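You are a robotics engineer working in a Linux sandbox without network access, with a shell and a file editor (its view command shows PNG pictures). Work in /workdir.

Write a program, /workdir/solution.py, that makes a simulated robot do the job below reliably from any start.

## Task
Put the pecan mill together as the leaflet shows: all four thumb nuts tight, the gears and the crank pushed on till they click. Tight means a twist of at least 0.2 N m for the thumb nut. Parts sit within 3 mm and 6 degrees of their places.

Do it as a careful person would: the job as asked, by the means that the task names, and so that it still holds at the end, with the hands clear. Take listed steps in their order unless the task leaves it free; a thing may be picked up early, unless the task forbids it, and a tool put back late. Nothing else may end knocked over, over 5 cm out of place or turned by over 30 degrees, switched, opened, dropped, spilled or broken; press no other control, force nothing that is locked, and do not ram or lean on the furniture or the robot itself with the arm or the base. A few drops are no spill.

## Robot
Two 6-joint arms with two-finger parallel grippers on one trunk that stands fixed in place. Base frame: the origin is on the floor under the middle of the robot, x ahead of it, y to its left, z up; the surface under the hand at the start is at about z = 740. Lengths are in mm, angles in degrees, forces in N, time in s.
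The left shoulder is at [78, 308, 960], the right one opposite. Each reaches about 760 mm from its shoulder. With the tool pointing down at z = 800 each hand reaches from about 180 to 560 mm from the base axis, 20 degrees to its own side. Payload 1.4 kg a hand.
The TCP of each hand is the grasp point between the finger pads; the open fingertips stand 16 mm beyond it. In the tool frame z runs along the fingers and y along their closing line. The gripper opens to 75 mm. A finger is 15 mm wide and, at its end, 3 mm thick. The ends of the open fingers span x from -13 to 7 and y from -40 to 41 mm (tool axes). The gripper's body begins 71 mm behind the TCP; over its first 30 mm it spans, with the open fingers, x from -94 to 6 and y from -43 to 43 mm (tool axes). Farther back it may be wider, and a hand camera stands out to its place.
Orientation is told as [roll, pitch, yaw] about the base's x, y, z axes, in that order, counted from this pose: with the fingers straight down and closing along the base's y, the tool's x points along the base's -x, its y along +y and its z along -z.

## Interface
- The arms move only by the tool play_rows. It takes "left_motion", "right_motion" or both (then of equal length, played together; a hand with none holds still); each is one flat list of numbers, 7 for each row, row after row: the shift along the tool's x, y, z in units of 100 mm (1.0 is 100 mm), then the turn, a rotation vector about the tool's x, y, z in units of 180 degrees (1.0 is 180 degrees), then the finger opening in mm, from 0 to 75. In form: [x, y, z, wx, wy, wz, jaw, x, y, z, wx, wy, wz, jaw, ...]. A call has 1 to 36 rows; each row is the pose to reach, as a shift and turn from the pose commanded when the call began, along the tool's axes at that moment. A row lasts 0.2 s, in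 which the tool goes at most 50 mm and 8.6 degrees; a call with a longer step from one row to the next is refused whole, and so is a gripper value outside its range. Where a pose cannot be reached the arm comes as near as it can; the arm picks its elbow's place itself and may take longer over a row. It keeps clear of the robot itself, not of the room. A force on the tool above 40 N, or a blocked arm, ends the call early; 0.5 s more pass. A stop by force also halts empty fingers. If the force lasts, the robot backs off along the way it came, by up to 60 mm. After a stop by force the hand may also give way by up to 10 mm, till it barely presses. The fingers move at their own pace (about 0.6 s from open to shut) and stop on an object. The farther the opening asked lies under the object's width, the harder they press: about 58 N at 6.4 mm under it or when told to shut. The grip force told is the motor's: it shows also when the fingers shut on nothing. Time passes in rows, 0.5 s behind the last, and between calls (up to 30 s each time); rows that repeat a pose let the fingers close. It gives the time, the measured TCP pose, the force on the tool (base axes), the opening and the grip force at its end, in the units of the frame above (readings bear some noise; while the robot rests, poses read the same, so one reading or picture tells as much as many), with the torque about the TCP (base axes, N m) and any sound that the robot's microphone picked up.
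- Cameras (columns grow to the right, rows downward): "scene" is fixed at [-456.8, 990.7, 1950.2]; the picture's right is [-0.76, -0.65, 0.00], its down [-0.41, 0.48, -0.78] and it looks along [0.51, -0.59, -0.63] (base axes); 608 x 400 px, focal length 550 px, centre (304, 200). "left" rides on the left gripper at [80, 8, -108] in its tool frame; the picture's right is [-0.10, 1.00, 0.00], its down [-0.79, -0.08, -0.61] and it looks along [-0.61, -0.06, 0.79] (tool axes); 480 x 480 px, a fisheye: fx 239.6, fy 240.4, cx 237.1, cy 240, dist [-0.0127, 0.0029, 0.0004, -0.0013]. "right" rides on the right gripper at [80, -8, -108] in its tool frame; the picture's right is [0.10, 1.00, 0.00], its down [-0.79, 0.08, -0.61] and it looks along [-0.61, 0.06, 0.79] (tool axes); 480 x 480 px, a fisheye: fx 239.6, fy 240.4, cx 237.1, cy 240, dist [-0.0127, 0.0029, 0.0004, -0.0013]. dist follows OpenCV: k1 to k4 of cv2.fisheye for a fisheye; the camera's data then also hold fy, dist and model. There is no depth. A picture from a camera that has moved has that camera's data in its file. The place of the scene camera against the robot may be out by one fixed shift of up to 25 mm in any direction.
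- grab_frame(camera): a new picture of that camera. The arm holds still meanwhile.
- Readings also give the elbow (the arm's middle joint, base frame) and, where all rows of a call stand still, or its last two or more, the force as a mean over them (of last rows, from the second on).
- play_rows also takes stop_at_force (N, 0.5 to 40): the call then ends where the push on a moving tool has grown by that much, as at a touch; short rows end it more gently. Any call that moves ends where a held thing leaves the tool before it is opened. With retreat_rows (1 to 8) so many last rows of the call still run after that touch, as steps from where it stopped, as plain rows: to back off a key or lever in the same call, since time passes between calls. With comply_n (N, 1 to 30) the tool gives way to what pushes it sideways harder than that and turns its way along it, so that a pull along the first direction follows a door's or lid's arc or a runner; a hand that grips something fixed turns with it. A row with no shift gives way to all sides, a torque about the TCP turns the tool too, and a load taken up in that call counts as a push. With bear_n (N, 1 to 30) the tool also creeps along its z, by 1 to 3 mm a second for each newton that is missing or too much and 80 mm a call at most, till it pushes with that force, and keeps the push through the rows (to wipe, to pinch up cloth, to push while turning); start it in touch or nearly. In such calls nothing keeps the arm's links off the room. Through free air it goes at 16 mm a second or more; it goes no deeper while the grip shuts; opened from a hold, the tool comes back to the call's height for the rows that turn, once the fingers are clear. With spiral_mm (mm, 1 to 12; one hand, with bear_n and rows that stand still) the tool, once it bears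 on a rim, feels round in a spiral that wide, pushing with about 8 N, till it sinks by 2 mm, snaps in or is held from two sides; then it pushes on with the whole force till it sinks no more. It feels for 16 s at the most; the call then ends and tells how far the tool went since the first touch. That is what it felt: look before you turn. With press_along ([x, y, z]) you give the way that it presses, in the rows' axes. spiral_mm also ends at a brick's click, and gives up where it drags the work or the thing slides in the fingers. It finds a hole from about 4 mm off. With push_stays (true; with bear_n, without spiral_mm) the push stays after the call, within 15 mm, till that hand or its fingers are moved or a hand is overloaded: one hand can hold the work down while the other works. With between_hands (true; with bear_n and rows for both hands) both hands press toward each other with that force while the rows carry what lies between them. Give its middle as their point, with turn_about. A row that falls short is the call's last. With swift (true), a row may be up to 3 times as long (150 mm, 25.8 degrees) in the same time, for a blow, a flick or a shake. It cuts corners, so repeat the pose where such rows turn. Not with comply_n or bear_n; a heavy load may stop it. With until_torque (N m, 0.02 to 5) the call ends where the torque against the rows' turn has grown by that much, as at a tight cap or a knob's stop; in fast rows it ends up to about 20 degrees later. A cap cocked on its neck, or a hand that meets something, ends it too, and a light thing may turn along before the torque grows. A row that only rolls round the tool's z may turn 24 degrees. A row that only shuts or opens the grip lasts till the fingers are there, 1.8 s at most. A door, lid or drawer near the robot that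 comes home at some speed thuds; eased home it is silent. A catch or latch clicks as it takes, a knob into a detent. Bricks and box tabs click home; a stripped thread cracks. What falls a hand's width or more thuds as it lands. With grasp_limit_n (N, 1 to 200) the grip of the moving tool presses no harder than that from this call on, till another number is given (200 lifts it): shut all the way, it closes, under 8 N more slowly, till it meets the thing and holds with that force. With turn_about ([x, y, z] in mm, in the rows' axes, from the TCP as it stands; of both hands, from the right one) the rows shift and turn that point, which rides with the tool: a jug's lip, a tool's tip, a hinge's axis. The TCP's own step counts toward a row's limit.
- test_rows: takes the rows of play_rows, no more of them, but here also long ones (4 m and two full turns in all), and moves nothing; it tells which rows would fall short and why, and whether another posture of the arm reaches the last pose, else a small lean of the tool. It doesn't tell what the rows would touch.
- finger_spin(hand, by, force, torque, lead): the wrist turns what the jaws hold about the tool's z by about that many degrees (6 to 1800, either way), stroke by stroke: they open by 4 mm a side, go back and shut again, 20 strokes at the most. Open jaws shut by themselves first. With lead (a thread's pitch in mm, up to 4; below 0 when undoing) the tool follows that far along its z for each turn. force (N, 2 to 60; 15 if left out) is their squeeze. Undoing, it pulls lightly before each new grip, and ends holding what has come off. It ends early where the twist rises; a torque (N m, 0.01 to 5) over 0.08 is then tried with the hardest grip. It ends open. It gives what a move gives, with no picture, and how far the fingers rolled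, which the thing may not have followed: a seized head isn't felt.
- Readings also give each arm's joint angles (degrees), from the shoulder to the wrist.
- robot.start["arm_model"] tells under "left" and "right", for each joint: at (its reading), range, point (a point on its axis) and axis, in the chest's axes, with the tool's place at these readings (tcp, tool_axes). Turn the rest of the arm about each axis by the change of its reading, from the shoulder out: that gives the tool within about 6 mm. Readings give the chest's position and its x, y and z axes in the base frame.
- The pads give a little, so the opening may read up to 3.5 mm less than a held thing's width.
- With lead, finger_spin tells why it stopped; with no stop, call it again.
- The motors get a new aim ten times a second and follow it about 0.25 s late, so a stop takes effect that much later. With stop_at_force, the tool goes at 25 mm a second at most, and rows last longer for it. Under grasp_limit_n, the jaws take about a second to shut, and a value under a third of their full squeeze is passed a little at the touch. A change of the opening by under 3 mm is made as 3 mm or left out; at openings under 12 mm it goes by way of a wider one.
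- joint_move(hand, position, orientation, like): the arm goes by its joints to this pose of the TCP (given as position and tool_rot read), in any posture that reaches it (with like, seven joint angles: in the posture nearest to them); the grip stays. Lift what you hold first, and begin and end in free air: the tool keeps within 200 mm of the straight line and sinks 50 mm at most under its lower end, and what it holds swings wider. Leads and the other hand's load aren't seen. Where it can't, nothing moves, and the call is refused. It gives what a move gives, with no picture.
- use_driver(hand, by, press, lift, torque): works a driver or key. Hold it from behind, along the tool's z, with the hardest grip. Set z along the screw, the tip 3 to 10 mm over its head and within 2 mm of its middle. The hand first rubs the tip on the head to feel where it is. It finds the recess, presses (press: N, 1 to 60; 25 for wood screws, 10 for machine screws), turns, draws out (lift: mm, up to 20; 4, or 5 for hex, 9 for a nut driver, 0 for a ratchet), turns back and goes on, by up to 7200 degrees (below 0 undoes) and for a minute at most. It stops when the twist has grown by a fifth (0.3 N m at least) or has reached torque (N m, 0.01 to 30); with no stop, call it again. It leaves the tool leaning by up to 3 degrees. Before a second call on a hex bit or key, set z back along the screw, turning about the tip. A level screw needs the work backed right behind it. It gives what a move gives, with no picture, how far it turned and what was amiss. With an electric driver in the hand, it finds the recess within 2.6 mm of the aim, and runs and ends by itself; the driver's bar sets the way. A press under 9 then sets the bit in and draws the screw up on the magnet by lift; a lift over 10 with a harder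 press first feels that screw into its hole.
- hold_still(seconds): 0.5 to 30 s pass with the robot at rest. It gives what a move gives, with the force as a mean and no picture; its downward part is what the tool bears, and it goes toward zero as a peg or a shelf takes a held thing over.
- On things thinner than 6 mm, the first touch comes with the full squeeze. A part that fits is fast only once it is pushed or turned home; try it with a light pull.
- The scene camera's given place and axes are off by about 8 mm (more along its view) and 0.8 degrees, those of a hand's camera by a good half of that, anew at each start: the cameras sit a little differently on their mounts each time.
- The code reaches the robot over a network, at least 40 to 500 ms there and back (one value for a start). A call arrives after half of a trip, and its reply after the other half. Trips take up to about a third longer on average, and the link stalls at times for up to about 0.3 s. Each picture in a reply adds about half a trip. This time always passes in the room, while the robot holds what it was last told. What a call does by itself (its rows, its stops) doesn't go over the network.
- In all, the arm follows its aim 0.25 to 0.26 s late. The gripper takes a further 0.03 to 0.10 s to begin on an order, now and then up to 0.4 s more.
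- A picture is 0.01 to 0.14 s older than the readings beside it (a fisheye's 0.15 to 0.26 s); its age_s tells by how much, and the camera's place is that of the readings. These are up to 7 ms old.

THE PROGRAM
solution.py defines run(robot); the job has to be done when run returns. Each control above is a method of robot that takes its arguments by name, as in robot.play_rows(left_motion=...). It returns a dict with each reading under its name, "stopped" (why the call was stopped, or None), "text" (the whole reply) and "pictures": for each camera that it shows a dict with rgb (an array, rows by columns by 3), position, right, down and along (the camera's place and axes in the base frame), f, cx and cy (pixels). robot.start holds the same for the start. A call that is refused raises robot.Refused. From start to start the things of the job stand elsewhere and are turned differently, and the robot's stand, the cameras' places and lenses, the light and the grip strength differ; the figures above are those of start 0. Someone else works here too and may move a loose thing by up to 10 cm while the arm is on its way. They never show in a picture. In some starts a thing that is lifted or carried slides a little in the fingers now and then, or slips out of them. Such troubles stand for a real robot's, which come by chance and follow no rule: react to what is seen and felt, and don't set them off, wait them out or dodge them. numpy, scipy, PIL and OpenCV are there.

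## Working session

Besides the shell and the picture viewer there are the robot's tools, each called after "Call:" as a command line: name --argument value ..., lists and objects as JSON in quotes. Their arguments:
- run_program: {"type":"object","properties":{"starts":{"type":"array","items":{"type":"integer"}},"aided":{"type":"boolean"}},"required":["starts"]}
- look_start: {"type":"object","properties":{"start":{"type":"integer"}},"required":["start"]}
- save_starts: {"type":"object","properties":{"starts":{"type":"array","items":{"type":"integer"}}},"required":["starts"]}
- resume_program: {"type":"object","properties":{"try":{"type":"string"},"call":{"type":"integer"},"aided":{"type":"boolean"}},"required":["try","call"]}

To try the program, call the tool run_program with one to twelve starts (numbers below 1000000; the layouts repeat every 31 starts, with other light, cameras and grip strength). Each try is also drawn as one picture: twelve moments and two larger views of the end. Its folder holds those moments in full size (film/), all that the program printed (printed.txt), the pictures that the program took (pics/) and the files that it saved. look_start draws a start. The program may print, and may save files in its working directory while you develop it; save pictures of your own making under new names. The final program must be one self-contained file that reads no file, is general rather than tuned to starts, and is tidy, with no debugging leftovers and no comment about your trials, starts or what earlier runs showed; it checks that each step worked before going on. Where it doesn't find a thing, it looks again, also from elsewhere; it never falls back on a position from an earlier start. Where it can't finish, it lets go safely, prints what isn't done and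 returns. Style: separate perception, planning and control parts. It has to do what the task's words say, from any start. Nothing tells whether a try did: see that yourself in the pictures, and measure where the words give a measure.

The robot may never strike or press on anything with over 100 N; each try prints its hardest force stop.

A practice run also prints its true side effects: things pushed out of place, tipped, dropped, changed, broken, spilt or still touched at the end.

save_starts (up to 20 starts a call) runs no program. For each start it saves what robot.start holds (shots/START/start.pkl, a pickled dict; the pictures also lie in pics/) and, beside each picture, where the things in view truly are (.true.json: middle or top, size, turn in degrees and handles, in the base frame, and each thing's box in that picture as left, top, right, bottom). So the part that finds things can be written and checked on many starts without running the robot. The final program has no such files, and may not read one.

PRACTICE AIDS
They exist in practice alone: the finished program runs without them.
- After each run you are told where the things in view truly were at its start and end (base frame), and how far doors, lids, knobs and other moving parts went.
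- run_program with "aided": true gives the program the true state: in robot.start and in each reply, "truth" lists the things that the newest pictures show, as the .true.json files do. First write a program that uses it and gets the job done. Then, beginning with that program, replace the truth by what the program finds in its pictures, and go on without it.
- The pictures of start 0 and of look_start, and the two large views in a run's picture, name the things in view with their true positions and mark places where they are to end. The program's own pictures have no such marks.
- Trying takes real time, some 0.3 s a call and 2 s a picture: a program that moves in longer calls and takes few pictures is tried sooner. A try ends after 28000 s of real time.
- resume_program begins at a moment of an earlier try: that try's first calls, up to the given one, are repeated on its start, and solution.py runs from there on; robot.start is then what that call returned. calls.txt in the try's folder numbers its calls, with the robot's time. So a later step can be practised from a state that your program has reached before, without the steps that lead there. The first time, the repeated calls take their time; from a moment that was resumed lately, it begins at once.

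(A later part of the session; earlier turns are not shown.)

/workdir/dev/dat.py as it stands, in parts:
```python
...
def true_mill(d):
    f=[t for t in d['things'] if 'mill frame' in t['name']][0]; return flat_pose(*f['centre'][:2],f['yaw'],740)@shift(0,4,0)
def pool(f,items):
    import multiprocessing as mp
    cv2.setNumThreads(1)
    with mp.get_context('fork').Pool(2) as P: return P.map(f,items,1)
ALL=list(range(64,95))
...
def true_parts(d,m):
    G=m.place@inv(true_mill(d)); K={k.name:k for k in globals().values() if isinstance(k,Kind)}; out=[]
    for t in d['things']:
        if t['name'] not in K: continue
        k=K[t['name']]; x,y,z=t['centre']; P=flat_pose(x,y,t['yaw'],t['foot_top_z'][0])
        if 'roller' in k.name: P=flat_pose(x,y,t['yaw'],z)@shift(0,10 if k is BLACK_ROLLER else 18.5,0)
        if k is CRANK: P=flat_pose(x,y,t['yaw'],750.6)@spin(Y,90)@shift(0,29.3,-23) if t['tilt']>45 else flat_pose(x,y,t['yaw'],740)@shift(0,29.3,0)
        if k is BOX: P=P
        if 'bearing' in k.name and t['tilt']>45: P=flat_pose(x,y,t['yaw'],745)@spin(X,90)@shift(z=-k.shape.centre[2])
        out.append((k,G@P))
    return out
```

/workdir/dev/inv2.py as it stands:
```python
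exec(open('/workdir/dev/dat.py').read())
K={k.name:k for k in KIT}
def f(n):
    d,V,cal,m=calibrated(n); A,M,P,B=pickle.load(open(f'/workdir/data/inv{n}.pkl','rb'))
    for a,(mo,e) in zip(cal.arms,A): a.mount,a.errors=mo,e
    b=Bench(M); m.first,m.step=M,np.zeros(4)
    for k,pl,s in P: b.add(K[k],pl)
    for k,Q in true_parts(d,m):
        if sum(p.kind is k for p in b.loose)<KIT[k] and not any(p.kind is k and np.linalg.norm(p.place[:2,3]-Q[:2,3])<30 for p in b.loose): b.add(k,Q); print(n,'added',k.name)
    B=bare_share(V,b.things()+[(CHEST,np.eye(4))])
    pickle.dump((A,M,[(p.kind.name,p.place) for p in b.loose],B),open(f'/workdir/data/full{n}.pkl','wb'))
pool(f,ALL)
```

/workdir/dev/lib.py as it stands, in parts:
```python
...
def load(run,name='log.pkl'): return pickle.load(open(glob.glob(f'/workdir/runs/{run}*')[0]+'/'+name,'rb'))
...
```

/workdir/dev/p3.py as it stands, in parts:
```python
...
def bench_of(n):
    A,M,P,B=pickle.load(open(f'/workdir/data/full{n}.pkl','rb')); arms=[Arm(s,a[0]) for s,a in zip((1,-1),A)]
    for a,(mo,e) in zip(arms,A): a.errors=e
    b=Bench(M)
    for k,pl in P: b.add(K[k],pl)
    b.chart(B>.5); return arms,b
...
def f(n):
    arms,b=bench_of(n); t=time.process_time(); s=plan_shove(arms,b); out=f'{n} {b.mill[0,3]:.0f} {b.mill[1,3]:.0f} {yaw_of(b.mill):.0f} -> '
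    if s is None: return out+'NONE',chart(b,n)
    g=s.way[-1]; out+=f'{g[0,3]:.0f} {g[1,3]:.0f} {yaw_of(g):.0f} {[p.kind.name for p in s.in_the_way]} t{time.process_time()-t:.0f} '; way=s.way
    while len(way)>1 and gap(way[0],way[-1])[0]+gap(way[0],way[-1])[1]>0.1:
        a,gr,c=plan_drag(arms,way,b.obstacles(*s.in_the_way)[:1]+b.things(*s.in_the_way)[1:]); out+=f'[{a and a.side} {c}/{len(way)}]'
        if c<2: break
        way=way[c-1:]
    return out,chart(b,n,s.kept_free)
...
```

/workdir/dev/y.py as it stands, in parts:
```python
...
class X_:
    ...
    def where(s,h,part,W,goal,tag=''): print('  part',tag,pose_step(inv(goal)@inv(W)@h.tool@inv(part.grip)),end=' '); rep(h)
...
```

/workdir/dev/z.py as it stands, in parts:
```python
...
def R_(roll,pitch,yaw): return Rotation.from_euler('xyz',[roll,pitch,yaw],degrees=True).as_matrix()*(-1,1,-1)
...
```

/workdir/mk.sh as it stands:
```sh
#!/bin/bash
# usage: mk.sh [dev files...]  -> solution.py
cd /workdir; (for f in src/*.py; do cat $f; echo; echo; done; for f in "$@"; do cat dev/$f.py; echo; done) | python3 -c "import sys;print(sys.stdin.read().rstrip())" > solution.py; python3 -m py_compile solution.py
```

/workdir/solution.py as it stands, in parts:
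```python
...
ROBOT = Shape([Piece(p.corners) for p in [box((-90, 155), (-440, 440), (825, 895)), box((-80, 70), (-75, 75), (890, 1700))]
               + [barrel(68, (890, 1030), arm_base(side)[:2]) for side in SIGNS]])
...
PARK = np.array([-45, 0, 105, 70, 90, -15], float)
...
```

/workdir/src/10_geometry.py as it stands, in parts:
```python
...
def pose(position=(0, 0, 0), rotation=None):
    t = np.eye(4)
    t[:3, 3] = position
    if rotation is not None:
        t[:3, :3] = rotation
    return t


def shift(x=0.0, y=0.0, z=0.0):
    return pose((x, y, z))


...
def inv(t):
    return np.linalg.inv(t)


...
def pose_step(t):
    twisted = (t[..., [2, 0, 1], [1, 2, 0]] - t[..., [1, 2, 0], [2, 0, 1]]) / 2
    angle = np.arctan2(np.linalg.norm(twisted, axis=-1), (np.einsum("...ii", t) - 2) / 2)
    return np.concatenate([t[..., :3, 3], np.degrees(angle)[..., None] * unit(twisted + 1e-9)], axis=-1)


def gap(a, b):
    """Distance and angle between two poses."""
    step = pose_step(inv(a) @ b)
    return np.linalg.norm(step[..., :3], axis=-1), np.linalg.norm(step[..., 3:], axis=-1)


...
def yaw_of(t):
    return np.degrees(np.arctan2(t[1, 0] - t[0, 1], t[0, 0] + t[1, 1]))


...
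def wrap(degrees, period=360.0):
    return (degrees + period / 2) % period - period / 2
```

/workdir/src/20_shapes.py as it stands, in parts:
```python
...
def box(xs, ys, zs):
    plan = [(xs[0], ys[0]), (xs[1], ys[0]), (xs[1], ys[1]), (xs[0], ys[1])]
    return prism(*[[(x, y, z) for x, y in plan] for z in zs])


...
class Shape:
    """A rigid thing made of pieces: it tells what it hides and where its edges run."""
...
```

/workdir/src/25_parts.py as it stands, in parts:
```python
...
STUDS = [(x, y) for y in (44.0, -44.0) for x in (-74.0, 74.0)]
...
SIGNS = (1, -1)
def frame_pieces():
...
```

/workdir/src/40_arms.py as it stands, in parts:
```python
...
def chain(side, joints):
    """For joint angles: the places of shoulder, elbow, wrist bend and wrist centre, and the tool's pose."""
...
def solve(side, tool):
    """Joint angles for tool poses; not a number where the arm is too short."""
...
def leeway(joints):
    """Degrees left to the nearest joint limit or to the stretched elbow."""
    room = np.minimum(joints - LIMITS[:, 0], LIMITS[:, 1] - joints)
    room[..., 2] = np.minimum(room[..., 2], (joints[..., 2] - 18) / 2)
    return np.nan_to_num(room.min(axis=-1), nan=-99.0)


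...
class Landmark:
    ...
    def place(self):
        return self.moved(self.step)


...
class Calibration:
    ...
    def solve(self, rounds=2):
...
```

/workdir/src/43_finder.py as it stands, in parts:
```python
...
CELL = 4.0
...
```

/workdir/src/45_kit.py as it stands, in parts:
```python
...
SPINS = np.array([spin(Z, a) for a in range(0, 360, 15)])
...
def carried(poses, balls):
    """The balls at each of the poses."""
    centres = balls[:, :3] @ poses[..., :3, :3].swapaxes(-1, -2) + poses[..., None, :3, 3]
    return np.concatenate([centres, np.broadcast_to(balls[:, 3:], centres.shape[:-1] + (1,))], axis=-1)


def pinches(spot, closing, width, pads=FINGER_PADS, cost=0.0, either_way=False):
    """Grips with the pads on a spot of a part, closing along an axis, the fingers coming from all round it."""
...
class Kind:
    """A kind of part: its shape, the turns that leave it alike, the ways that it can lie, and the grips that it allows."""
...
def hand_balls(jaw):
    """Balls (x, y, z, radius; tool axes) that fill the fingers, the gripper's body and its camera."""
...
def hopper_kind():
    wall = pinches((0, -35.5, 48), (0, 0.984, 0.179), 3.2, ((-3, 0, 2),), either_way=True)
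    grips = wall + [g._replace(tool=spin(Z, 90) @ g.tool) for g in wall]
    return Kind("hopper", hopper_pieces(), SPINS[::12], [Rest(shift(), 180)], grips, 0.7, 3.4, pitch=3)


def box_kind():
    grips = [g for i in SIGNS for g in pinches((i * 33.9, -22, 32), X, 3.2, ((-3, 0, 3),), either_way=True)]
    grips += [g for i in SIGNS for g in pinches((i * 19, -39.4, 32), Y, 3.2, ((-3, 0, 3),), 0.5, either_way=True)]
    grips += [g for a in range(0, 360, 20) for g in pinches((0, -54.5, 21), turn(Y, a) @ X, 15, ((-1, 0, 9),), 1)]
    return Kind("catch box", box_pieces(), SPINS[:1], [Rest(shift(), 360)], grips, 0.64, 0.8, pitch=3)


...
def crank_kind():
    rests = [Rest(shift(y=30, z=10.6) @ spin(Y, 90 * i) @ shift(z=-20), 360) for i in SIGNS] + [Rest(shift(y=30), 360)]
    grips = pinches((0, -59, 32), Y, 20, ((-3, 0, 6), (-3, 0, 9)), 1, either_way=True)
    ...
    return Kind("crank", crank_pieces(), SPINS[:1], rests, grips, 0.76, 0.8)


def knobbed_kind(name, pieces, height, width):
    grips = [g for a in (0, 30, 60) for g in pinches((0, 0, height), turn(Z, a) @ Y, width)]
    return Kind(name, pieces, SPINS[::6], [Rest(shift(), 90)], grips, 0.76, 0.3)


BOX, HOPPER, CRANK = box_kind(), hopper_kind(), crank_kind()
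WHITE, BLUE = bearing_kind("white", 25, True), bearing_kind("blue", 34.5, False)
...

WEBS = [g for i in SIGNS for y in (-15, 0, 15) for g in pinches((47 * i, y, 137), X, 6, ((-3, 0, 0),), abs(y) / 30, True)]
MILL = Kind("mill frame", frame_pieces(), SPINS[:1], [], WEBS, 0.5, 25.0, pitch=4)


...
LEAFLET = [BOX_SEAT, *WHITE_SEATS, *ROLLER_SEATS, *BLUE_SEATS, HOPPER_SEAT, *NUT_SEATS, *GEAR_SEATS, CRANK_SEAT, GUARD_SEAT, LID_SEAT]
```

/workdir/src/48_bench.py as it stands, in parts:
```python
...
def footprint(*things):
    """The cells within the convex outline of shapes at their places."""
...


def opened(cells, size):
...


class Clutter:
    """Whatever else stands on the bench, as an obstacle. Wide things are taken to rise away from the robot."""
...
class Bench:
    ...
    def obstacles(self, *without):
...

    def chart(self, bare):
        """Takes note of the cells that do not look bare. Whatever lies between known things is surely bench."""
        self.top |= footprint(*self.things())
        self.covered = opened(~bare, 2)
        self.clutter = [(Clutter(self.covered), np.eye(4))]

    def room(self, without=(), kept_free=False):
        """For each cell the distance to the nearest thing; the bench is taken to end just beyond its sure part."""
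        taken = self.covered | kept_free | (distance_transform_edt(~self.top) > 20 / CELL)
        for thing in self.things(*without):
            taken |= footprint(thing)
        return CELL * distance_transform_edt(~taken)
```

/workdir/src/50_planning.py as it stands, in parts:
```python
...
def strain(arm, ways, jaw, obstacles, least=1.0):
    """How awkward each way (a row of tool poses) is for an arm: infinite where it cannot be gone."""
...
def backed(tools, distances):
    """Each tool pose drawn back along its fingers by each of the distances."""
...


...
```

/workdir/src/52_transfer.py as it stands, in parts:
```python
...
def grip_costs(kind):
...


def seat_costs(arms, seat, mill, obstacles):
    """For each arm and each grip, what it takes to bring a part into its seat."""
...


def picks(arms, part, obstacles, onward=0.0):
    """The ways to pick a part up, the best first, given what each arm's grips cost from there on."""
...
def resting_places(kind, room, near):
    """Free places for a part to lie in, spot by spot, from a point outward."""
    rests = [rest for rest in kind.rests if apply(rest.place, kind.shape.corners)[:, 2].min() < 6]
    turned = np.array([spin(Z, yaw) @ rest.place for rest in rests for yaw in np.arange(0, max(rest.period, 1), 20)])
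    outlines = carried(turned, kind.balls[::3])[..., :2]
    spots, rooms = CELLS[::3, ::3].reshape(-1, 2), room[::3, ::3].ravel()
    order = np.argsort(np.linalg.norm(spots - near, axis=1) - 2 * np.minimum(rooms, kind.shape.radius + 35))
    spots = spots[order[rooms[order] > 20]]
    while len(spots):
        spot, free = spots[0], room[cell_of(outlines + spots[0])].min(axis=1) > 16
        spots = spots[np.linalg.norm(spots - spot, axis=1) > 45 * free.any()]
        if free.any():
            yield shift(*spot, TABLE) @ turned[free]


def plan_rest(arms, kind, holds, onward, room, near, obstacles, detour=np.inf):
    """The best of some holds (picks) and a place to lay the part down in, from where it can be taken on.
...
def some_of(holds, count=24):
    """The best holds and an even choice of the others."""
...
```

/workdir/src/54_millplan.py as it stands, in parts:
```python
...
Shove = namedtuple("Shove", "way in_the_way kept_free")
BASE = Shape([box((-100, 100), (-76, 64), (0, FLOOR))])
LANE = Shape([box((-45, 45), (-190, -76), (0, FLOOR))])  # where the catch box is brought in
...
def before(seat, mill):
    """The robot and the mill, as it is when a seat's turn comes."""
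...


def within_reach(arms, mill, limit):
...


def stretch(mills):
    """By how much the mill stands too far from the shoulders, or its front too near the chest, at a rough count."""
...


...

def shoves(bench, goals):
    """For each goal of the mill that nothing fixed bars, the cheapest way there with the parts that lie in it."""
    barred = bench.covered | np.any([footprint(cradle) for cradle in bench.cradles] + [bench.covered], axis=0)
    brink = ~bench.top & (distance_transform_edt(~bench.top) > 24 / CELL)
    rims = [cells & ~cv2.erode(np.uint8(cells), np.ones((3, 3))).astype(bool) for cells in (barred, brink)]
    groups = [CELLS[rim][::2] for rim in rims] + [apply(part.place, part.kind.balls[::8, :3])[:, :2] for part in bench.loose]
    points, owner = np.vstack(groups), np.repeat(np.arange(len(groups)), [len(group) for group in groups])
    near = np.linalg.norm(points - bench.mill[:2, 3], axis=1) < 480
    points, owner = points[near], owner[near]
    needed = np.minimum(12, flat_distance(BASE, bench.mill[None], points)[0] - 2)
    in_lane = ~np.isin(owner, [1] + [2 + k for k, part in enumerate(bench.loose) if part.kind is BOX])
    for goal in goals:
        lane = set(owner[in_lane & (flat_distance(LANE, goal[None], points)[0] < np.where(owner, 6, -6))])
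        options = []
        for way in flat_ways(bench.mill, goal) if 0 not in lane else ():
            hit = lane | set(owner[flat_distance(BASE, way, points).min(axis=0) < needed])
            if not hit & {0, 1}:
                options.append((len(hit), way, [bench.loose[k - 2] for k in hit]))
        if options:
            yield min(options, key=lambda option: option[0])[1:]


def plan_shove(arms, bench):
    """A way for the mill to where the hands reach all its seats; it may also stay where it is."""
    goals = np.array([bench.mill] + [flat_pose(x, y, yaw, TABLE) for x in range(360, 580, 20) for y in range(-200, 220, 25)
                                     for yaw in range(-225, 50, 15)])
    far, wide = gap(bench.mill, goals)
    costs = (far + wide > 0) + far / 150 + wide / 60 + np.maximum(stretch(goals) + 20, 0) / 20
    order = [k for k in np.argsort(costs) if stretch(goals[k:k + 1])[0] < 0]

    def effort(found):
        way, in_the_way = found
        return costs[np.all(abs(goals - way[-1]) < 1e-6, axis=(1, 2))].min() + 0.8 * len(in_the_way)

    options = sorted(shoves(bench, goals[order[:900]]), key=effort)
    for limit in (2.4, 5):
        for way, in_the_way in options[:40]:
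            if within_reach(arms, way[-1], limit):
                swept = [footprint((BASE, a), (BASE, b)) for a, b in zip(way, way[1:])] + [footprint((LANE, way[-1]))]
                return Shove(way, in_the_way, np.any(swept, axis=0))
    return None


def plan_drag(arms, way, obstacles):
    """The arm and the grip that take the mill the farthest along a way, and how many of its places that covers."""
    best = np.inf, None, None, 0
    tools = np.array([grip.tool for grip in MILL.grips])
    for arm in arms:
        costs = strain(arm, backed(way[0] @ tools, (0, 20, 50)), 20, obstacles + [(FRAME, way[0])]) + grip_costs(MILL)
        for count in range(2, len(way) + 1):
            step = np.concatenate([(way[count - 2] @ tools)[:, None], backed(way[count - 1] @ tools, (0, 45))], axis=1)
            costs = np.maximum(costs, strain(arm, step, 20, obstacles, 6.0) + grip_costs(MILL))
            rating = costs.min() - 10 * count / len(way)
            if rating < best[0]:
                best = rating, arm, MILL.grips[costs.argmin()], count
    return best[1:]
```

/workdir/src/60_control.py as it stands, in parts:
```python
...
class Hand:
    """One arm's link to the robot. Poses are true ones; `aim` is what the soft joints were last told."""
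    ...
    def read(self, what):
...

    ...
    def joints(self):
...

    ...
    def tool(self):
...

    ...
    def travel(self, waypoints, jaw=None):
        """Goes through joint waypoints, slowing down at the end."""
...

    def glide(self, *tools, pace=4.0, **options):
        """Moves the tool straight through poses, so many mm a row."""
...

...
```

View /workdir/v/a.jpg

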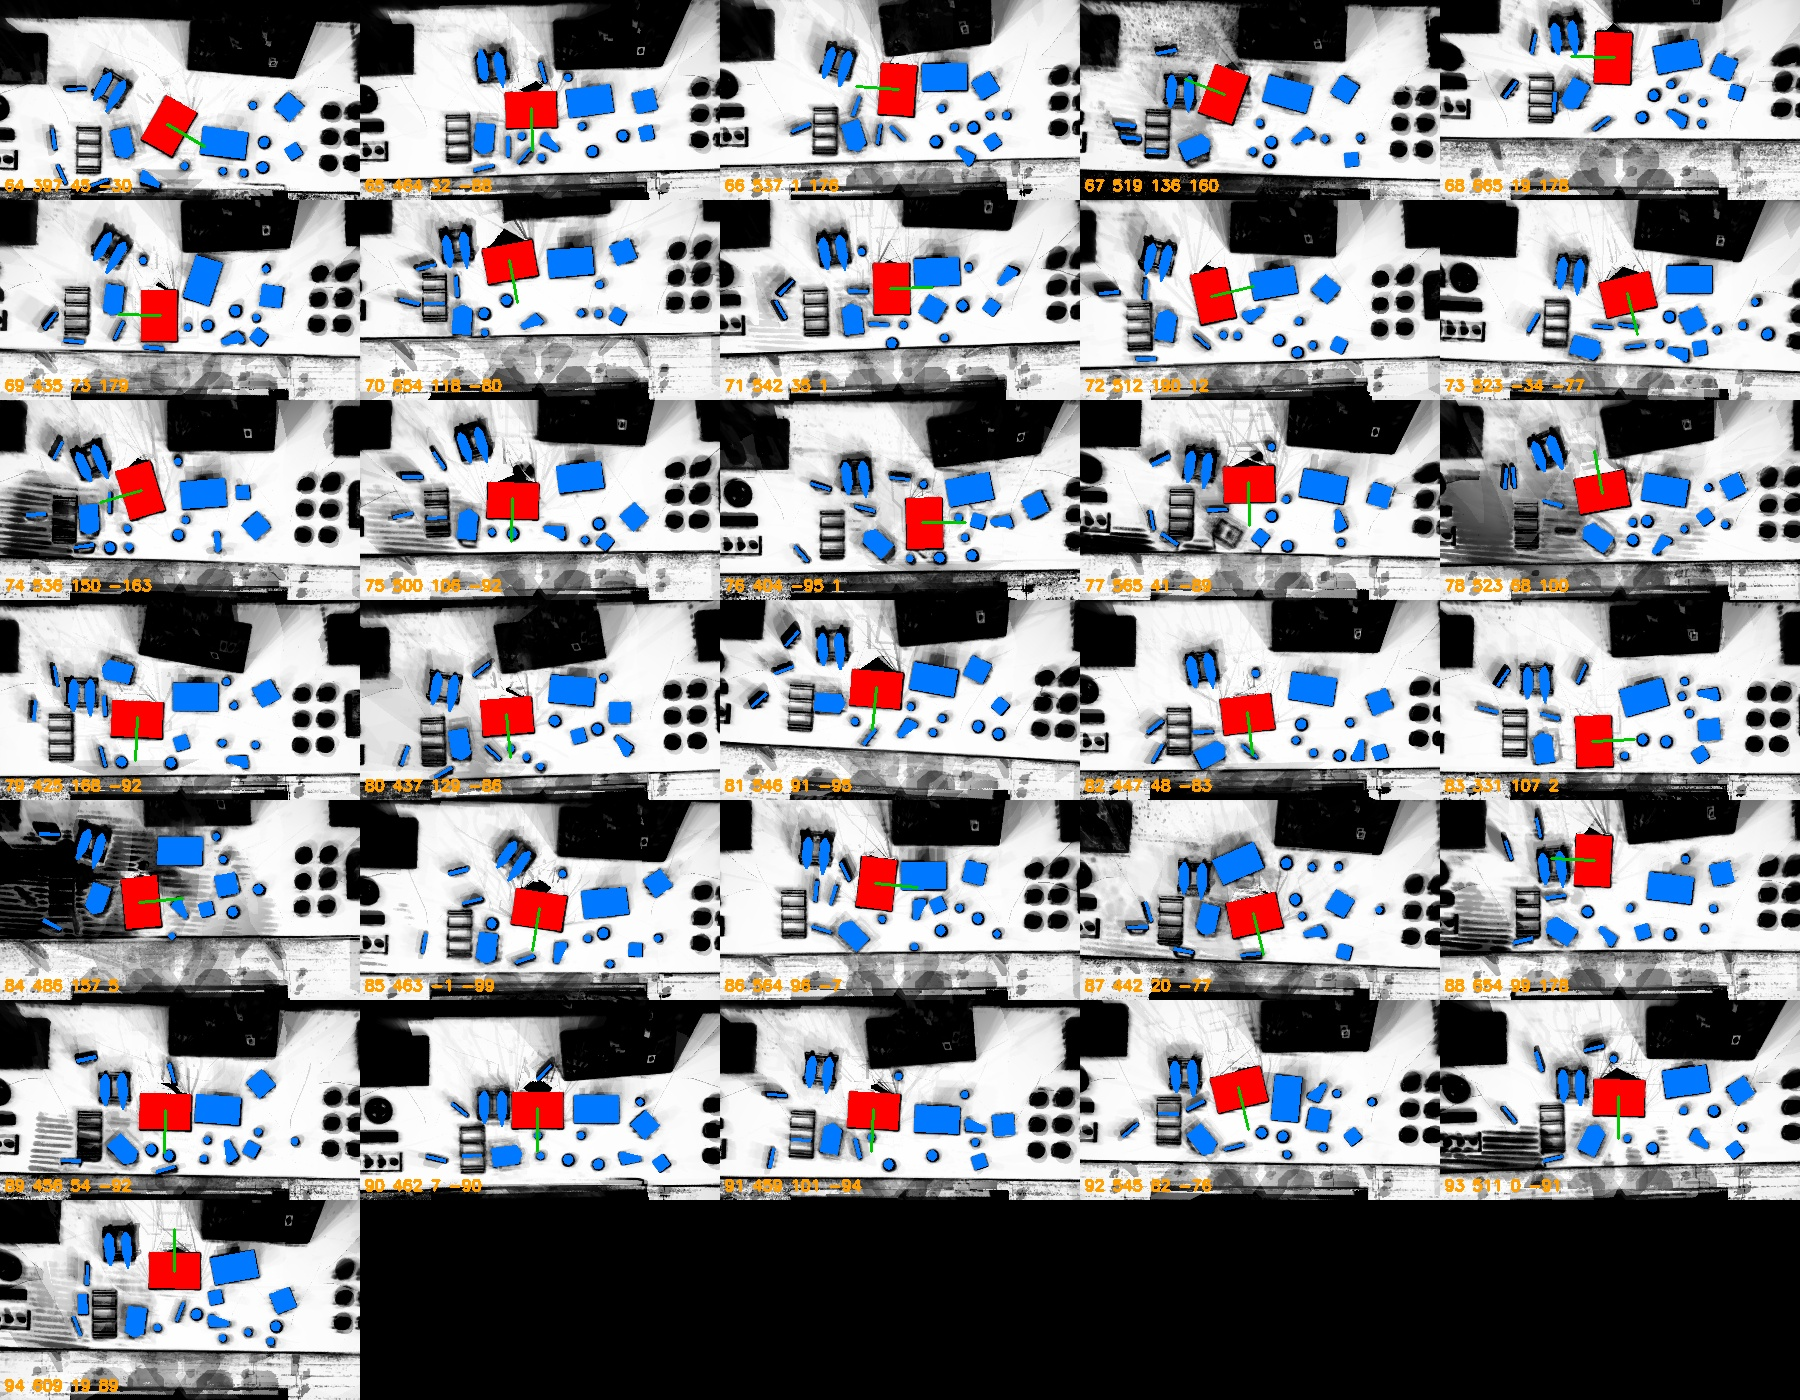

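```bash
cd /workdir; sed -i 's/K={k.name:k for k in globals().values() if isinstance(k,Kind)}; out/K={k.name:k for k in KIT}; out/' dev/dat.py; python3 dev/inv2.py 2>&1 | tail; python3 dev/p3.py 2>&1 | tail -32
```

```text
75 added thumb nut
77 added catch box
77 added thumb nut
78 added white bearing
84 added white bearing
84 added white bearing
64 397 45 -30 -> 420 75 -45 [] t4 [-1 5/5]
65 464 32 -88 -> 440 50 -45 ['crank', 'thumb nut'] t4 [1 7/7]
66 537 1 176 -> 480 -75 165 ['hopper'] t4 [-1 7/7]
67 519 136 160 -> NONE
68 665 19 178 -> 480 25 -180 ['white bearing'] t4 [None 0/11]
69 435 73 179 -> 480 75 -180 [] t4 [1 4/4]
70 654 118 -80 -> 500 150 -150 ['brass gear', 'black gear'] t3 [1 16/16]
71 542 35 1 -> 500 100 0 ['catch box', 'white bearing', 'white bearing'] t4 [1 5/5]
72 512 190 12 -> 512 190 12 ['hopper'] t6 
73 523 -34 -77 -> 460 -50 -120 ['white bearing', 'white bearing'] t4 [-1 9/9]
74 536 150 -163 -> 520 175 -165 ['blue bearing'] t5 [1 3/3]
75 500 106 -92 -> 480 100 -90 ['black gear'] t4 [1 3/3]
76 404 -95 1 -> 440 -50 -30 [] t4 [-1 7/7]
77 565 41 -89 -> 460 100 -45 ['catch box', 'blue bearing', 'finger guard'] t4 [1 12/12]
78 523 68 100 -> NONE
79 425 168 -92 -> 480 175 -90 [] t5 [1 5/5]
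80 437 129 -86 -> 440 125 -45 [] t5 [1 6/6]
81 546 91 -95 -> 500 100 -180 ['thumb nut'] t3 [1 12/12]
82 447 48 -83 -> 460 50 -60 [] t4 [1 4/4]
83 331 107 2 -> 380 125 0 [] t6 [1 4/4]
84 486 157 5 -> NONE
85 463 -1 -99 -> 440 0 -135 [] t4 [1 6/6]
86 564 96 -7 -> 520 125 -30 ['thumb nut'] t5 [1 5/6][1 2/2]
87 442 20 -77 -> 440 25 -60 [] t4 [1 3/3]
88 654 99 178 -> 440 50 -180 ['crank', 'brass gear'] t4 [None 0/13]
89 456 54 -92 -> 460 75 -135 [] t5 [1 7/7]
90 462 7 -90 -> 480 -100 -90 ['hopper'] t4 [1 7/7]
91 459 101 -94 -> 460 75 -75 [] t5 [1 5/5]
92 545 82 -76 -> 480 100 -90 ['white bearing'] t5 [1 6/6]
93 511 0 -91 -> 480 -75 -135 [] t5 [-1 10/10]
94 609 19 89 -> 500 150 15 ['catch box', 'white bearing'] t6 [1 17/17]
```

View /workdir/v/a.jpg

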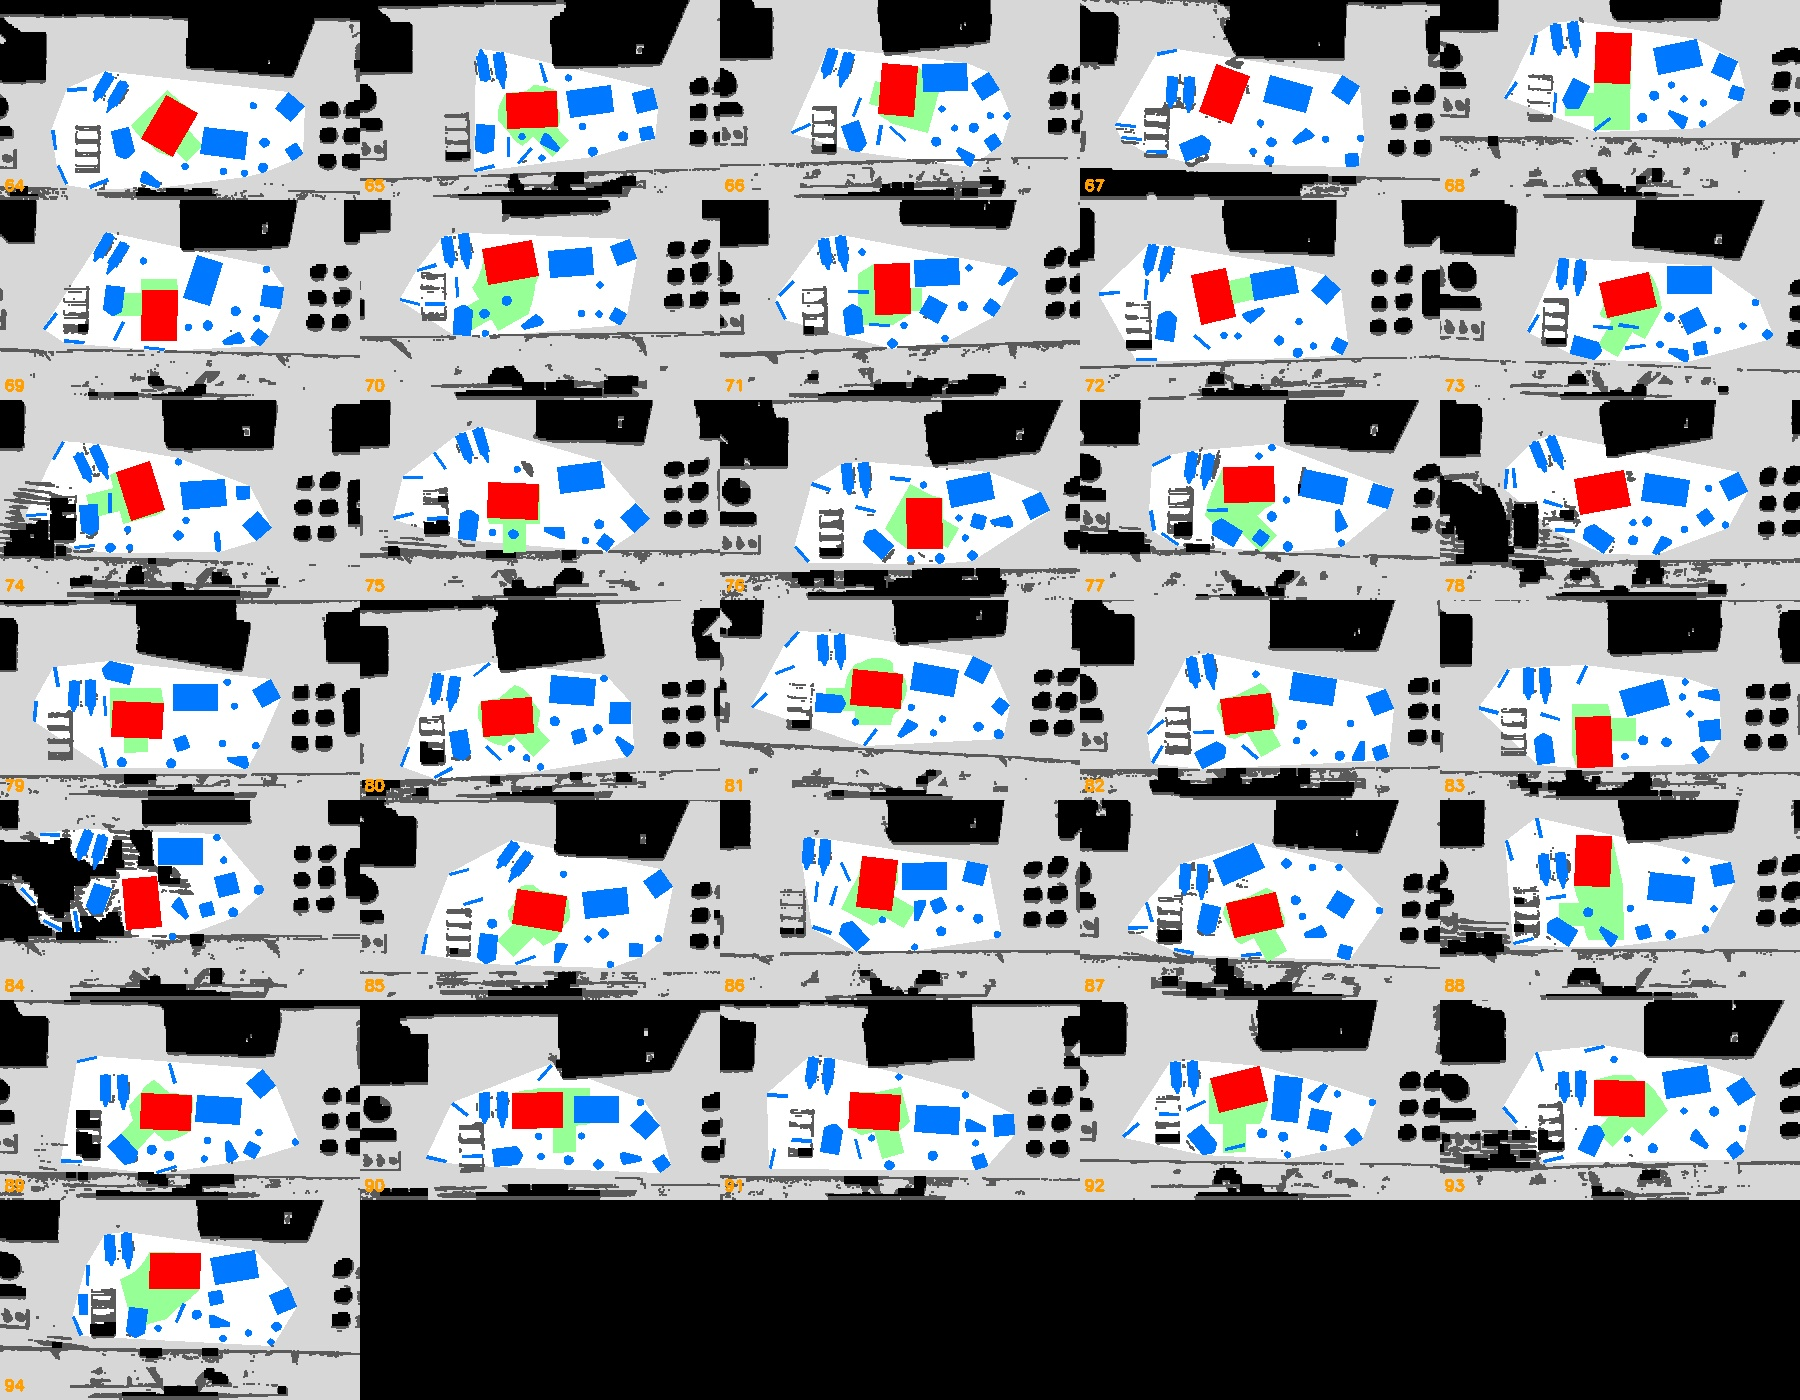

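```bash
cd /workdir; python3 - <<'E'
s=open('src/48_bench.py').read()
s=s.replace('''        """Takes note of the cells that do not look bare. Whatever lies between known things is surely bench."""
        self.top |= footprint(*self.things())
        self.covered = opened(~bare, 2)
        self.clutter = [(Clutter(self.covered), np.eye(4))]
''','''        """Takes note of the cells that do not look bare. Between and behind the known things there surely is bench."""
        things = self.things()
        self.top |= footprint(*things, *[(shape, shift(150, 100 * i) @ place) for shape, place in things for i in SIGNS])
        self.covered = opened(~bare, 2)
        self.clutter = [(Clutter(self.covered & ~footprint(*things)), np.eye(4))]
''').replace("> 20 / CELL)","> 12 / CELL)")
open('src/48_bench.py','w').write(s)
s=open('src/45_kit.py').read()
s=s.replace('''WEBS = [g for i in SIGNS for y in (-15, 0, 15) for g in pinches((47 * i, y, 137), X, 6, ((-3, 0, 0),), abs(y) / 30, True)]
MILL = Kind("mill frame", frame_pieces(), SPINS[:1], [], WEBS, 0.5, 25.0, pitch=4)
''','')
s=s.replace('''def knobbed_kind''','''def frame_kind():
    webs = [g for i in SIGNS for y in (-15, 0, 15) for g in pinches((47 * i, y, 137), X, 6, ((-3, 0, 0),), abs(y) / 30, True)]
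    walls = [g for x, y in STUDS for g in pinches((x, y, 135), Y, 18, ((-3, 0, 0),), 1.5, True)]
    return Kind("mill frame", frame_pieces(), SPINS[:1], [], webs + walls, 0.5, 25.0, pitch=4)


def knobbed_kind''').replace("BOX, HOPPER, CRANK = box_kind(), hopper_kind(), crank_kind()","MILL, BOX, HOPPER, CRANK = frame_kind(), box_kind(), hopper_kind(), crank_kind()")
open('src/45_kit.py','w').write(s)
s=open('src/54_millplan.py').read()
s=s.replace('''def shoves(bench, goals):''','''def shoves(bench, goals, covered):''').replace('''    barred = bench.covered | np.any([footprint(cradle) for cradle in bench.cradles] + [bench.covered], axis=0)
''','''    barred = np.any([footprint(cradle) for cradle in bench.cradles] + [covered], axis=0)
''').replace('''    brink = ~bench.top & (distance_transform_edt(~bench.top) > 24 / CELL)
''','''    brink = distance_transform_edt(~bench.top) > 24 / CELL
''').replace('''    for goal in goals:
''','''    for index, goal in enumerate(goals):
''').replace("options.append((len(hit), way, [bench.loose[k - 2] for k in hit]))","options.append((index, way, [bench.loose[k - 2] for k in hit]))").replace("yield min(options, key=lambda option: option[0])[1:]","yield min(options, key=lambda option: len(option[2]))")
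i=s.index("    order = [k for k"); j=s.index("def plan_drag")
s=s[:i]+'''    order = np.argsort(np.where(stretch(goals) < 0, costs, np.inf))[:1100]
    for covered, limit in ((bench.covered, 2.4), (bench.covered, 5), (bench.covered & False, 5)):
        options = sorted(shoves(bench, goals[order], covered), key=lambda option: costs[order[option[0]]] + 0.8 * len(option[2]))
        for _, way, in_the_way in options[:20]:
            if within_reach(arms, way[-1], limit):
                swept = [footprint((BASE, a), (BASE, b)) for a, b in zip(way, way[1:])] + [footprint((LANE, way[-1]))]
                return Shove(way, in_the_way, np.any(swept, axis=0))
    return None


'''+s[j:]
s=s.replace("backed(way[0] @ tools, (0, 20, 50)), 20,","backed(way[0] @ tools, (0, 20, 50)), 30,").replace("strain(arm, step, 20, obstacles, 6.0)","strain(arm, step, 30, obstacles, 4.0)")
open('src/54_millplan.py','w').write(s)
E
cat > dev/p4.py <<'E'
__name__='x'; exec(open('/workdir/dev/p3.py').read())
def g(n):
    arms,b=bench_of(n); t=time.process_time(); s=plan_shove(arms,b); out=f'{n}'
    if s is None: return out+' NONE'
    goal=s.way[-1]
    def rest(part,onward,keep,detour):
        for cl in (b.clutter,[]):
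            obs=b.obstacles(part)+cl; holds=some_of(picks(arms,part,obs,grip_costs(part.kind)))
            if holds:
                put,hold=plan_rest(arms,part.kind,holds,onward,b.room([part],keep),(part.place[:2,3]+(380,0))/2,obs,detour)
                if hold: return put,hold,not cl
        return None,holds,0
    for p in s.in_the_way:
        seat=next(q for q in LEAFLET if q.kind is p.kind); put,hold,cl=rest(p,seat_costs(arms,seat,goal,before(seat,goal)),s.kept_free,6)
        out+=f' aside({p.kind.name} {put and round(put.cost,1)})'
        if put: p.place=put.place
    way=s.way
    while len(way)>1 and gap(way[0],way[-1])[0]+gap(way[0],way[-1])[1]>0.1:
        a,gr,c=plan_drag(arms,way,b.obstacles()[:1]+b.things()[1:]); out+=f' [{a and a.side} {gr and gr.width} {c}/{len(way)}]'
        if c<2: break
        way=way[c-1:]
    b.mill=goal
    for seat in LEAFLET:
        parts=[p for p in b.loose if p.kind is seat.kind]
        if not parts: continue
        for k in range(2):
            onward=seat_costs(arms,seat,b.mill,b.obstacles(*parts[:1])); best=None
            if not np.isfinite(onward.min()): out+=f' NOSEAT({seat.kind.name})'; break
            for cl in (b.clutter,[]):
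                P=[q[0] for q in [picks(arms,p,b.obstacles(p)+cl,onward) for p in parts] if q]
                if P: best=min(P,key=lambda p:p.cost); out+=f' noclutter({seat.kind.name})'*(not cl); break
            if best: 
                if best.cost>5: out+=f' hard({seat.kind.name} {best.cost:.1f})'
                break
            R=[(rest(p,onward,footprint((LANE,b.mill)),np.inf),p) for p in parts]; ok=[r for r in R if r[0][0]]
            if not ok: out+=f' FAIL({seat.kind.name} holds {[len(r[0][1] or []) for r in R]} at {[p.place[:3,3].round() for p in parts]})'; break
            (put,hold,cl),p=min(ok,key=lambda r:r[0][0].cost); p.place=put.place; out+=f' re({seat.kind.name} {put.cost:.1f})'
        b.loose.remove(best.part if best else parts[0]); b.seated[seat]=seat.place
    return out.replace(' bearing','').replace('thumb ','').replace('catch ','')+f' t{time.process_time()-t:.0f}'
print('\n'.join(pool(g,[int(a) for a in sys.argv[1:]] or ALL)))
E
time python3 dev/p4.py 2>&1 | tail -32
```

```text
Traceback (most recent call last):
  File "/workdir/dev/p4.py", line 40, in <module>
    print('\n'.join(pool(g,[int(a) for a in sys.argv[1:]] or ALL)))
                    ~~~~^^^^^^^^^^^^^^^^^^^^^^^^^^^^^^^^^^^^^^^^^
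  File "<string>", line 19, in pool
_pickle.PicklingError: Can't pickle <function g at 0x7f11e8b2b2e0>: import of module 'x' failed
real	0m1.326s
user	0m1.525s
sys	0m0.179s
```

```bash
cd /workdir; sed -i "1s/.*/exec(open('\/workdir\/dev\/p3.py').read().split('def f(n)')[0])/" dev/p4.py; time python3 dev/p4.py 2>&1 | tail -32
```

```text
    return list(map(*args))
  File "/workdir/dev/p4.py", line 35, in g
    R=[(rest(p,onward,footprint((LANE,b.mill)),np.inf),p) for p in parts]; ok=[r for r in R if r[0][0]]
        ~~~~^^^^^^^^^^^^^^^^^^^^^^^^^^^^^^^^^^^^^^^^^^
  File "/workdir/dev/p4.py", line 10, in rest
    put,hold=plan_rest(arms,part.kind,holds,onward,b.room([part],keep),(part.place[:2,3]+(380,0))/2,obs,detour)
             ~~~~~~~~~^^^^^^^^^^^^^^^^^^^^^^^^^^^^^^^^^^^^^^^^^^^^^^^^^^^^^^^^^^^^^^^^^^^^^^^^^^^^^^^^^^^^^^^^^
  File "/workdir/src/52_transfer.py", line 80, in plan_rest
    for count, places in enumerate(resting_places(kind, room, near)):
                         ~~~~~~~~~^^^^^^^^^^^^^^^^^^^^^^^^^^^^^^^^^^
  File "/workdir/src/52_transfer.py", line 63, in resting_places
    outlines = carried(turned, kind.balls[::3])[..., :2]
               ~~~~~~~^^^^^^^^^^^^^^^^^^^^^^^^^
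  File "/workdir/src/45_kit.py", line 11, in carried
    centres = balls[:, :3] @ poses[..., :3, :3].swapaxes(-1, -2) + poses[..., None, :3, 3]
                             ~~~~~^^^^^^^^^^^^^
IndexError: too many indices for array: array is 1-dimensional, but 2 were indexed
"""

The above exception was the direct cause of the following exception:

Traceback (most recent call last):
  File "/workdir/dev/p4.py", line 40, in <module>
    print('\n'.join(pool(g,[int(a) for a in sys.argv[1:]] or ALL)))
                    ~~~~^^^^^^^^^^^^^^^^^^^^^^^^^^^^^^^^^^^^^^^^^
  File "<string>", line 19, in pool
IndexError: too many indices for array: array is 1-dimensional, but 2 were indexed
real	4m38.223s
user	8m36.620s
sys	0m1.905s
```

```bash
cd /workdir; sed -i 's/\[:, 2\].min() < 6\]/[:, 2].min() < 10]/' src/52_transfer.py; python3 - <<'E'
s=open('dev/dat.py').read()
s=s.replace("def pool(f,items):","def _safe(a):\n    import traceback\n    try: return _F(a)\n    except Exception: return f'{a} '+traceback.format_exc()[-500:]\ndef pool(f,items):\n    global _F; _F=f").replace("P.map(f,items,1)","P.map(_safe,items,1)")
open('dev/dat.py','w').write(s)
E
time python3 dev/p4.py 2>&1 | tail -42
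```

```text
64 [-1 6 5/5] re(white 4.8) FAIL(white holds [0] at [array([164., 321., 740.])]) FAIL(crank holds [0] at [array([151.,  92., 751.])]) t12
65 aside(crank 7.4) aside(nut 4.8) [1 6 7/7] re(white 7.2) re(black roller 4.9) re(silver roller 5.6) noclutter(blue) FAIL(blue holds [0] at [array([606., -15., 738.])]) t17
66 aside(hopper 2.0) [-1 6 7/7] re(white 3.8) re(black roller 4.5) re(silver roller 5.9) FAIL(nut holds [5, 13] at [array([ 462., -170.,  740.]), array([ 435., -363.,  740.])]) re(brass gear 3.8) re(crank 6.7) t26
67 [1 6 9/9] re(box 5.9) FAIL(white holds [0] at [array([689., 370., 739.])]) re(crank 7.4) t20
68 aside(white 4.3) [1 18 11/11] re(white 7.4) re(black roller 7.4) re(silver roller 12.2) re(nut 6.5) re(brass gear 4.4) re(crank 6.3) t17
69 [1 6 4/4] re(black roller 5.8) re(silver roller 6.1) hard(nut 5.1) re(black gear 4.0) re(crank 6.4) t16
70 aside(brass gear 4.3) aside(black gear 4.1) [1 6 16/16] FAIL(white holds [0] at [array([628., 451., 741.])]) FAIL(black roller holds [1] at [array([700., 365., 769.])]) FAIL(silver roller holds [2] at [array([712., 298., 766.])]) re(hopper 2.3) re(finger guard 2.2) t12
71 aside(box 7.0) aside(white 4.0) aside(white 4.1) [1 6 5/5] FAIL(box holds [15] at [array([460., 228., 740.])]) re(white 5.0) re(black roller 5.5) re(silver roller 5.0) FAIL(nut holds [1] at [array([689., 150., 740.])]) re(finger guard 2.5) t15
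72 aside(hopper 1.8) re(box 3.1) re(black roller 5.2) re(silver roller 4.4) re(crank 6.2) re(finger guard 1.9) re(hopper lid 1.9) t20
73 aside(white 4.4) aside(white 4.2) [-1 6 9/9] re(black roller 4.3) re(silver roller 5.1) re(crank 6.7) t17
74 aside(blue 3.0) [1 6 3/3] noclutter(white) re(white 9.1) re(black roller 6.5) re(silver roller 6.7) hard(nut 5.3) re(finger guard 2.2) re(hopper lid 1.8) t15
75 aside(black gear 3.8) [1 6 3/3] re(black roller 5.9) re(silver roller 7.8) FAIL(nut holds [0] at [array([621.,  88., 740.])]) noclutter(crank) t12
76 [-1 6 7/7] re(box 3.7) re(white 4.1) FAIL(white holds [0] at [array([582.,  -3., 739.])]) re(black roller 4.3) t14
77 aside(box 2.9) aside(blue 3.2) aside(finger guard 2.3) [1 6 12/12] noclutter(white) FAIL(white holds [0] at [array([654., 393., 740.])]) re(black roller 5.0) re(silver roller 4.9) hard(nut 5.8) t13
78 aside(box 7.4) [1 6 10/10] FAIL(box holds [3] at [array([ 652., -276.,  740.])]) re(black roller 4.5) re(silver roller 6.9) noclutter(silver roller) noclutter(blue) noclutter(blue) re(nut 6.5) re(crank 6.3) t23
79 [1 6 5/5] re(box 3.7) FAIL(blue holds [0] at [array([473., 298., 738.])]) re(crank 6.8) t14
80 [1 6 6/6] re(white 3.7) re(crank 6.9) t16
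81 aside(nut 8.3) [1 6 12/12] FAIL(box holds [13] at [array([485., 277., 740.])]) FAIL(white holds [0] at [array([617., 458., 740.])]) re(black roller 5.2) re(silver roller 6.3) FAIL(blue holds [0] at [array([741., 429., 740.])]) FAIL(nut holds [20, 15, 15, 20] at [array([ 366., -136.,  740.]), array([376., 216., 740.]), array([ 423., -172.,  740.]), array([469., -47., 740.])]) re(black gear 3.8) re(brass gear 4.0) re(finger guard 2.4) t30
82 [1 6 4/4] noclutter(box) noclutter(white) re(black roller 5.5) re(silver roller 4.9) FAIL(nut holds [0] at [array([602.,  14., 740.])]) t12
83 [1 6 4/4] re(blue 5.7) re(nut 5.2) t14
84 [1 6 4/4] FAIL(box holds [16] at [array([499., 326., 740.])]) noclutter(white) FAIL(black roller holds [1] at [array([727., 379., 767.])]) FAIL(silver roller holds [2] at [array([708., 319., 769.])]) noclutter(blue) FAIL(blue holds [0] at [array([759., 518., 740.])]) re(hopper 5.3) re(nut 6.9) FAIL(nut holds [0] at [array([ 748., -149.,  740.])]) hard(crank 5.7) re(hopper lid 1.9) t14
85 [1 6 6/6] re(white 4.8) FAIL(white holds [0] at [array([610., 321., 739.])]) re(black roller 5.4) FAIL(silver roller holds [2] at [array([644.,  70., 768.])]) re(brass gear 5.0) hard(crank 6.9) t12
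86 aside(nut 4.6) [1 6 6/6] re(black roller 5.7) re(silver roller 5.9) FAIL(blue holds [0] at [array([611., 216., 738.])]) FAIL(nut holds [17, 13, 13] at [array([364.,  48., 740.]), array([ 360., -391.,  740.]), array([ 464., -242.,  740.])]) t28
87 [1 6 3/3] re(black roller 5.4) re(silver roller 4.5) re(black gear 6.3) t12
88 aside(crank 5.6) aside(brass gear 4.4) [1 18 13/13] re(black roller 4.3) re(silver roller 4.9) FAIL(blue holds [0] at [array([786., 322., 738.])]) re(nut 5.5) t17
89 [1 6 7/7] noclutter(white) FAIL(blue holds [0, 0] at [array([661., 370., 739.]), array([603.,  29., 737.])]) FAIL(blue holds [0] at [array([603.,  29., 737.])]) t12
90 aside(hopper 1.6) [-1 6 7/7] re(box 2.9) re(white 4.7) re(white 3.9) re(blue 3.3) FAIL(blue holds [0] at [array([606., -21., 738.])]) re(crank 6.5) t16
91 [1 6 5/5] re(black roller 4.8) re(silver roller 4.3) hard(nut 5.2) re(crank 6.5) t15
92 aside(white 4.8) [1 6 6/6] re(black roller 5.7) re(silver roller 4.5) t13
93 [-1 6 10/10] re(white 4.0) re(white 3.9) re(black roller 3.1) re(silver roller 3.4) re(blue 3.3) FAIL(blue holds [0] at [array([703., 100., 739.])]) FAIL(nut holds [0] at [array([660.,  22., 740.])]) t14
94 aside(box 4.5) aside(white 3.9) [1 6 17/17] re(box 2.8) re(black roller 6.6) FAIL(silver roller holds [0] at [array([714., 210., 769.])]) FAIL(blue holds [0] at [array([481., 368., 743.])]) re(nut 6.6) t15
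real	4m29.293s
user	8m24.335s
sys	0m1.679s
```

```bash
cd /workdir; cat > dev/e15.py <<'E'
def run(robot):
    L,R=Hand(robot,'left'),Hand(robot,'right'); h=R
    L.travel([PARK]); h.travel([PARK],0)
    # self-collision boundary: nominal poses, walking toward the robot
    def edge(T,step,n=36):
        q=solve(h.side,T)
        if leeway(q)<0: return 'noik'
        here=inv(chain(h.side,h.aim)[1]); rows=[]
        for k in range(n): rows+=list(pose_step(here@shift(*k*np.array(step))@T)/(100,100,100,180,180,180))+[30]
        r=robot.test_rows(right_motion=rows); return r['text'][:330]
    for tag,T,st in (('down',pose((300,-150,752),R_(0,0,0)),(-5,0,0)),('down90',pose((300,-150,752),R_(0,0,80)),(-5,0,0)),('back30',pose((260,-100,752),R_(0,25,0)),(-5,0,0)),('side',pose((260,-100,752),R_(30,0,0)),(-5,0,0)),
                     ('gear',pose((450,0,854),R_(0,-70,0)),(-5,0,0)),('gear90',pose((450,0,854),R_(0,-90,0)),(-5,0,0))):
        print(tag,leeway(solve(h.side,T)),edge(T,st))
    high=[(ROBOT,np.eye(4)),(Shape([box((-500,1500),(-900,900),(700,925))]),np.eye(4))]
    h.travel([h.arm.joints(pose((420,-230,1000),R_(0,-20,0)))],0)
    for tilt in (20,55,65,75):
        x={20:420,55:500,65:520,75:540}[tilt]; T=lambda z:pose((x,-215,z),R_(0,-tilt,0))
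        low=(carried(T(0),hand_balls(0))@(0,0,1,-1)).min(); z0=740-low+25
        h.travel([h.arm.joints(T(z0+60)),h.arm.joints(T(z0))]); out=[]
        for z in np.arange(z0-5,max(z0-90,735),-5):
            h.glide(T(z),pace=2.5); out.append((round(z),round(h.tool[2,3]-z,1)))
            if out[-1][1]>7: break
        print(tilt,'model contact at',round(740-low),out,h.read('force')); L.robot.grab_frame(camera='scene'); h.glide(T(z0+60),pace=8)
E
./mk.sh z e15; python3 - <<'E'
exec(open('/workdir/dev/dat.py').read())
for n in ALL:
    A,M,P,B=pickle.load(open(f'/workdir/data/full{n}.pkl','rb')); d=pickle.load(open(f'/workdir/data/{n}.pkl','rb')); T=true_mill(d)
    print(n,(M[:2,3]-T[:2,3]).round(),round(wrap(yaw_of(M)-yaw_of(T)),1),end=' | ')
E
```

```text
64 [-5. -4.] -1.0 | 65 [ 5. 12.] 1.6 | 66 [ 7. 11.] 0.9 | 67 [  7. -14.] -1.2 | 68 [-2. -5.] -0.1 | 69 [-5. -8.] -1.6 | 70 [10.  7.] 1.3 | 71 [ 8. 21.] 1.7 | 72 [-2. 16.] 1.3 | 73 [ -6. -17.] -1.8 | 74 [ 13. -11.] -2.0 | 75 [-7.  5.] 0.3 | 76 [15.  3.] 1.1 | 77 [-10.  -6.] -0.9 | 78 [1. 7.] 0.4 | 79 [1. 7.] 0.6 | 80 [-5. 13.] 2.4 | 81 [  3. -26.] -2.8 | 82 [23.  5.] 0.0 | 83 [11.  3.] 0.2 | 84 [5. 5.] 0.2 | 85 [12.  0.] 0.2 | 86 [-9.  7.] 0.3 | 87 [  6. -13.] -2.2 | 88 [-1.  1.] 0.9 | 89 [  4. -10.] -0.7 | 90 [4. 4.] 1.3 | 91 [-10.  -5.] -0.7 | 92 [ 2. -4.] -0.2 | 93 [-11.   6.] 1.8 | 94 [-2. -5.] -0.6 | 
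```

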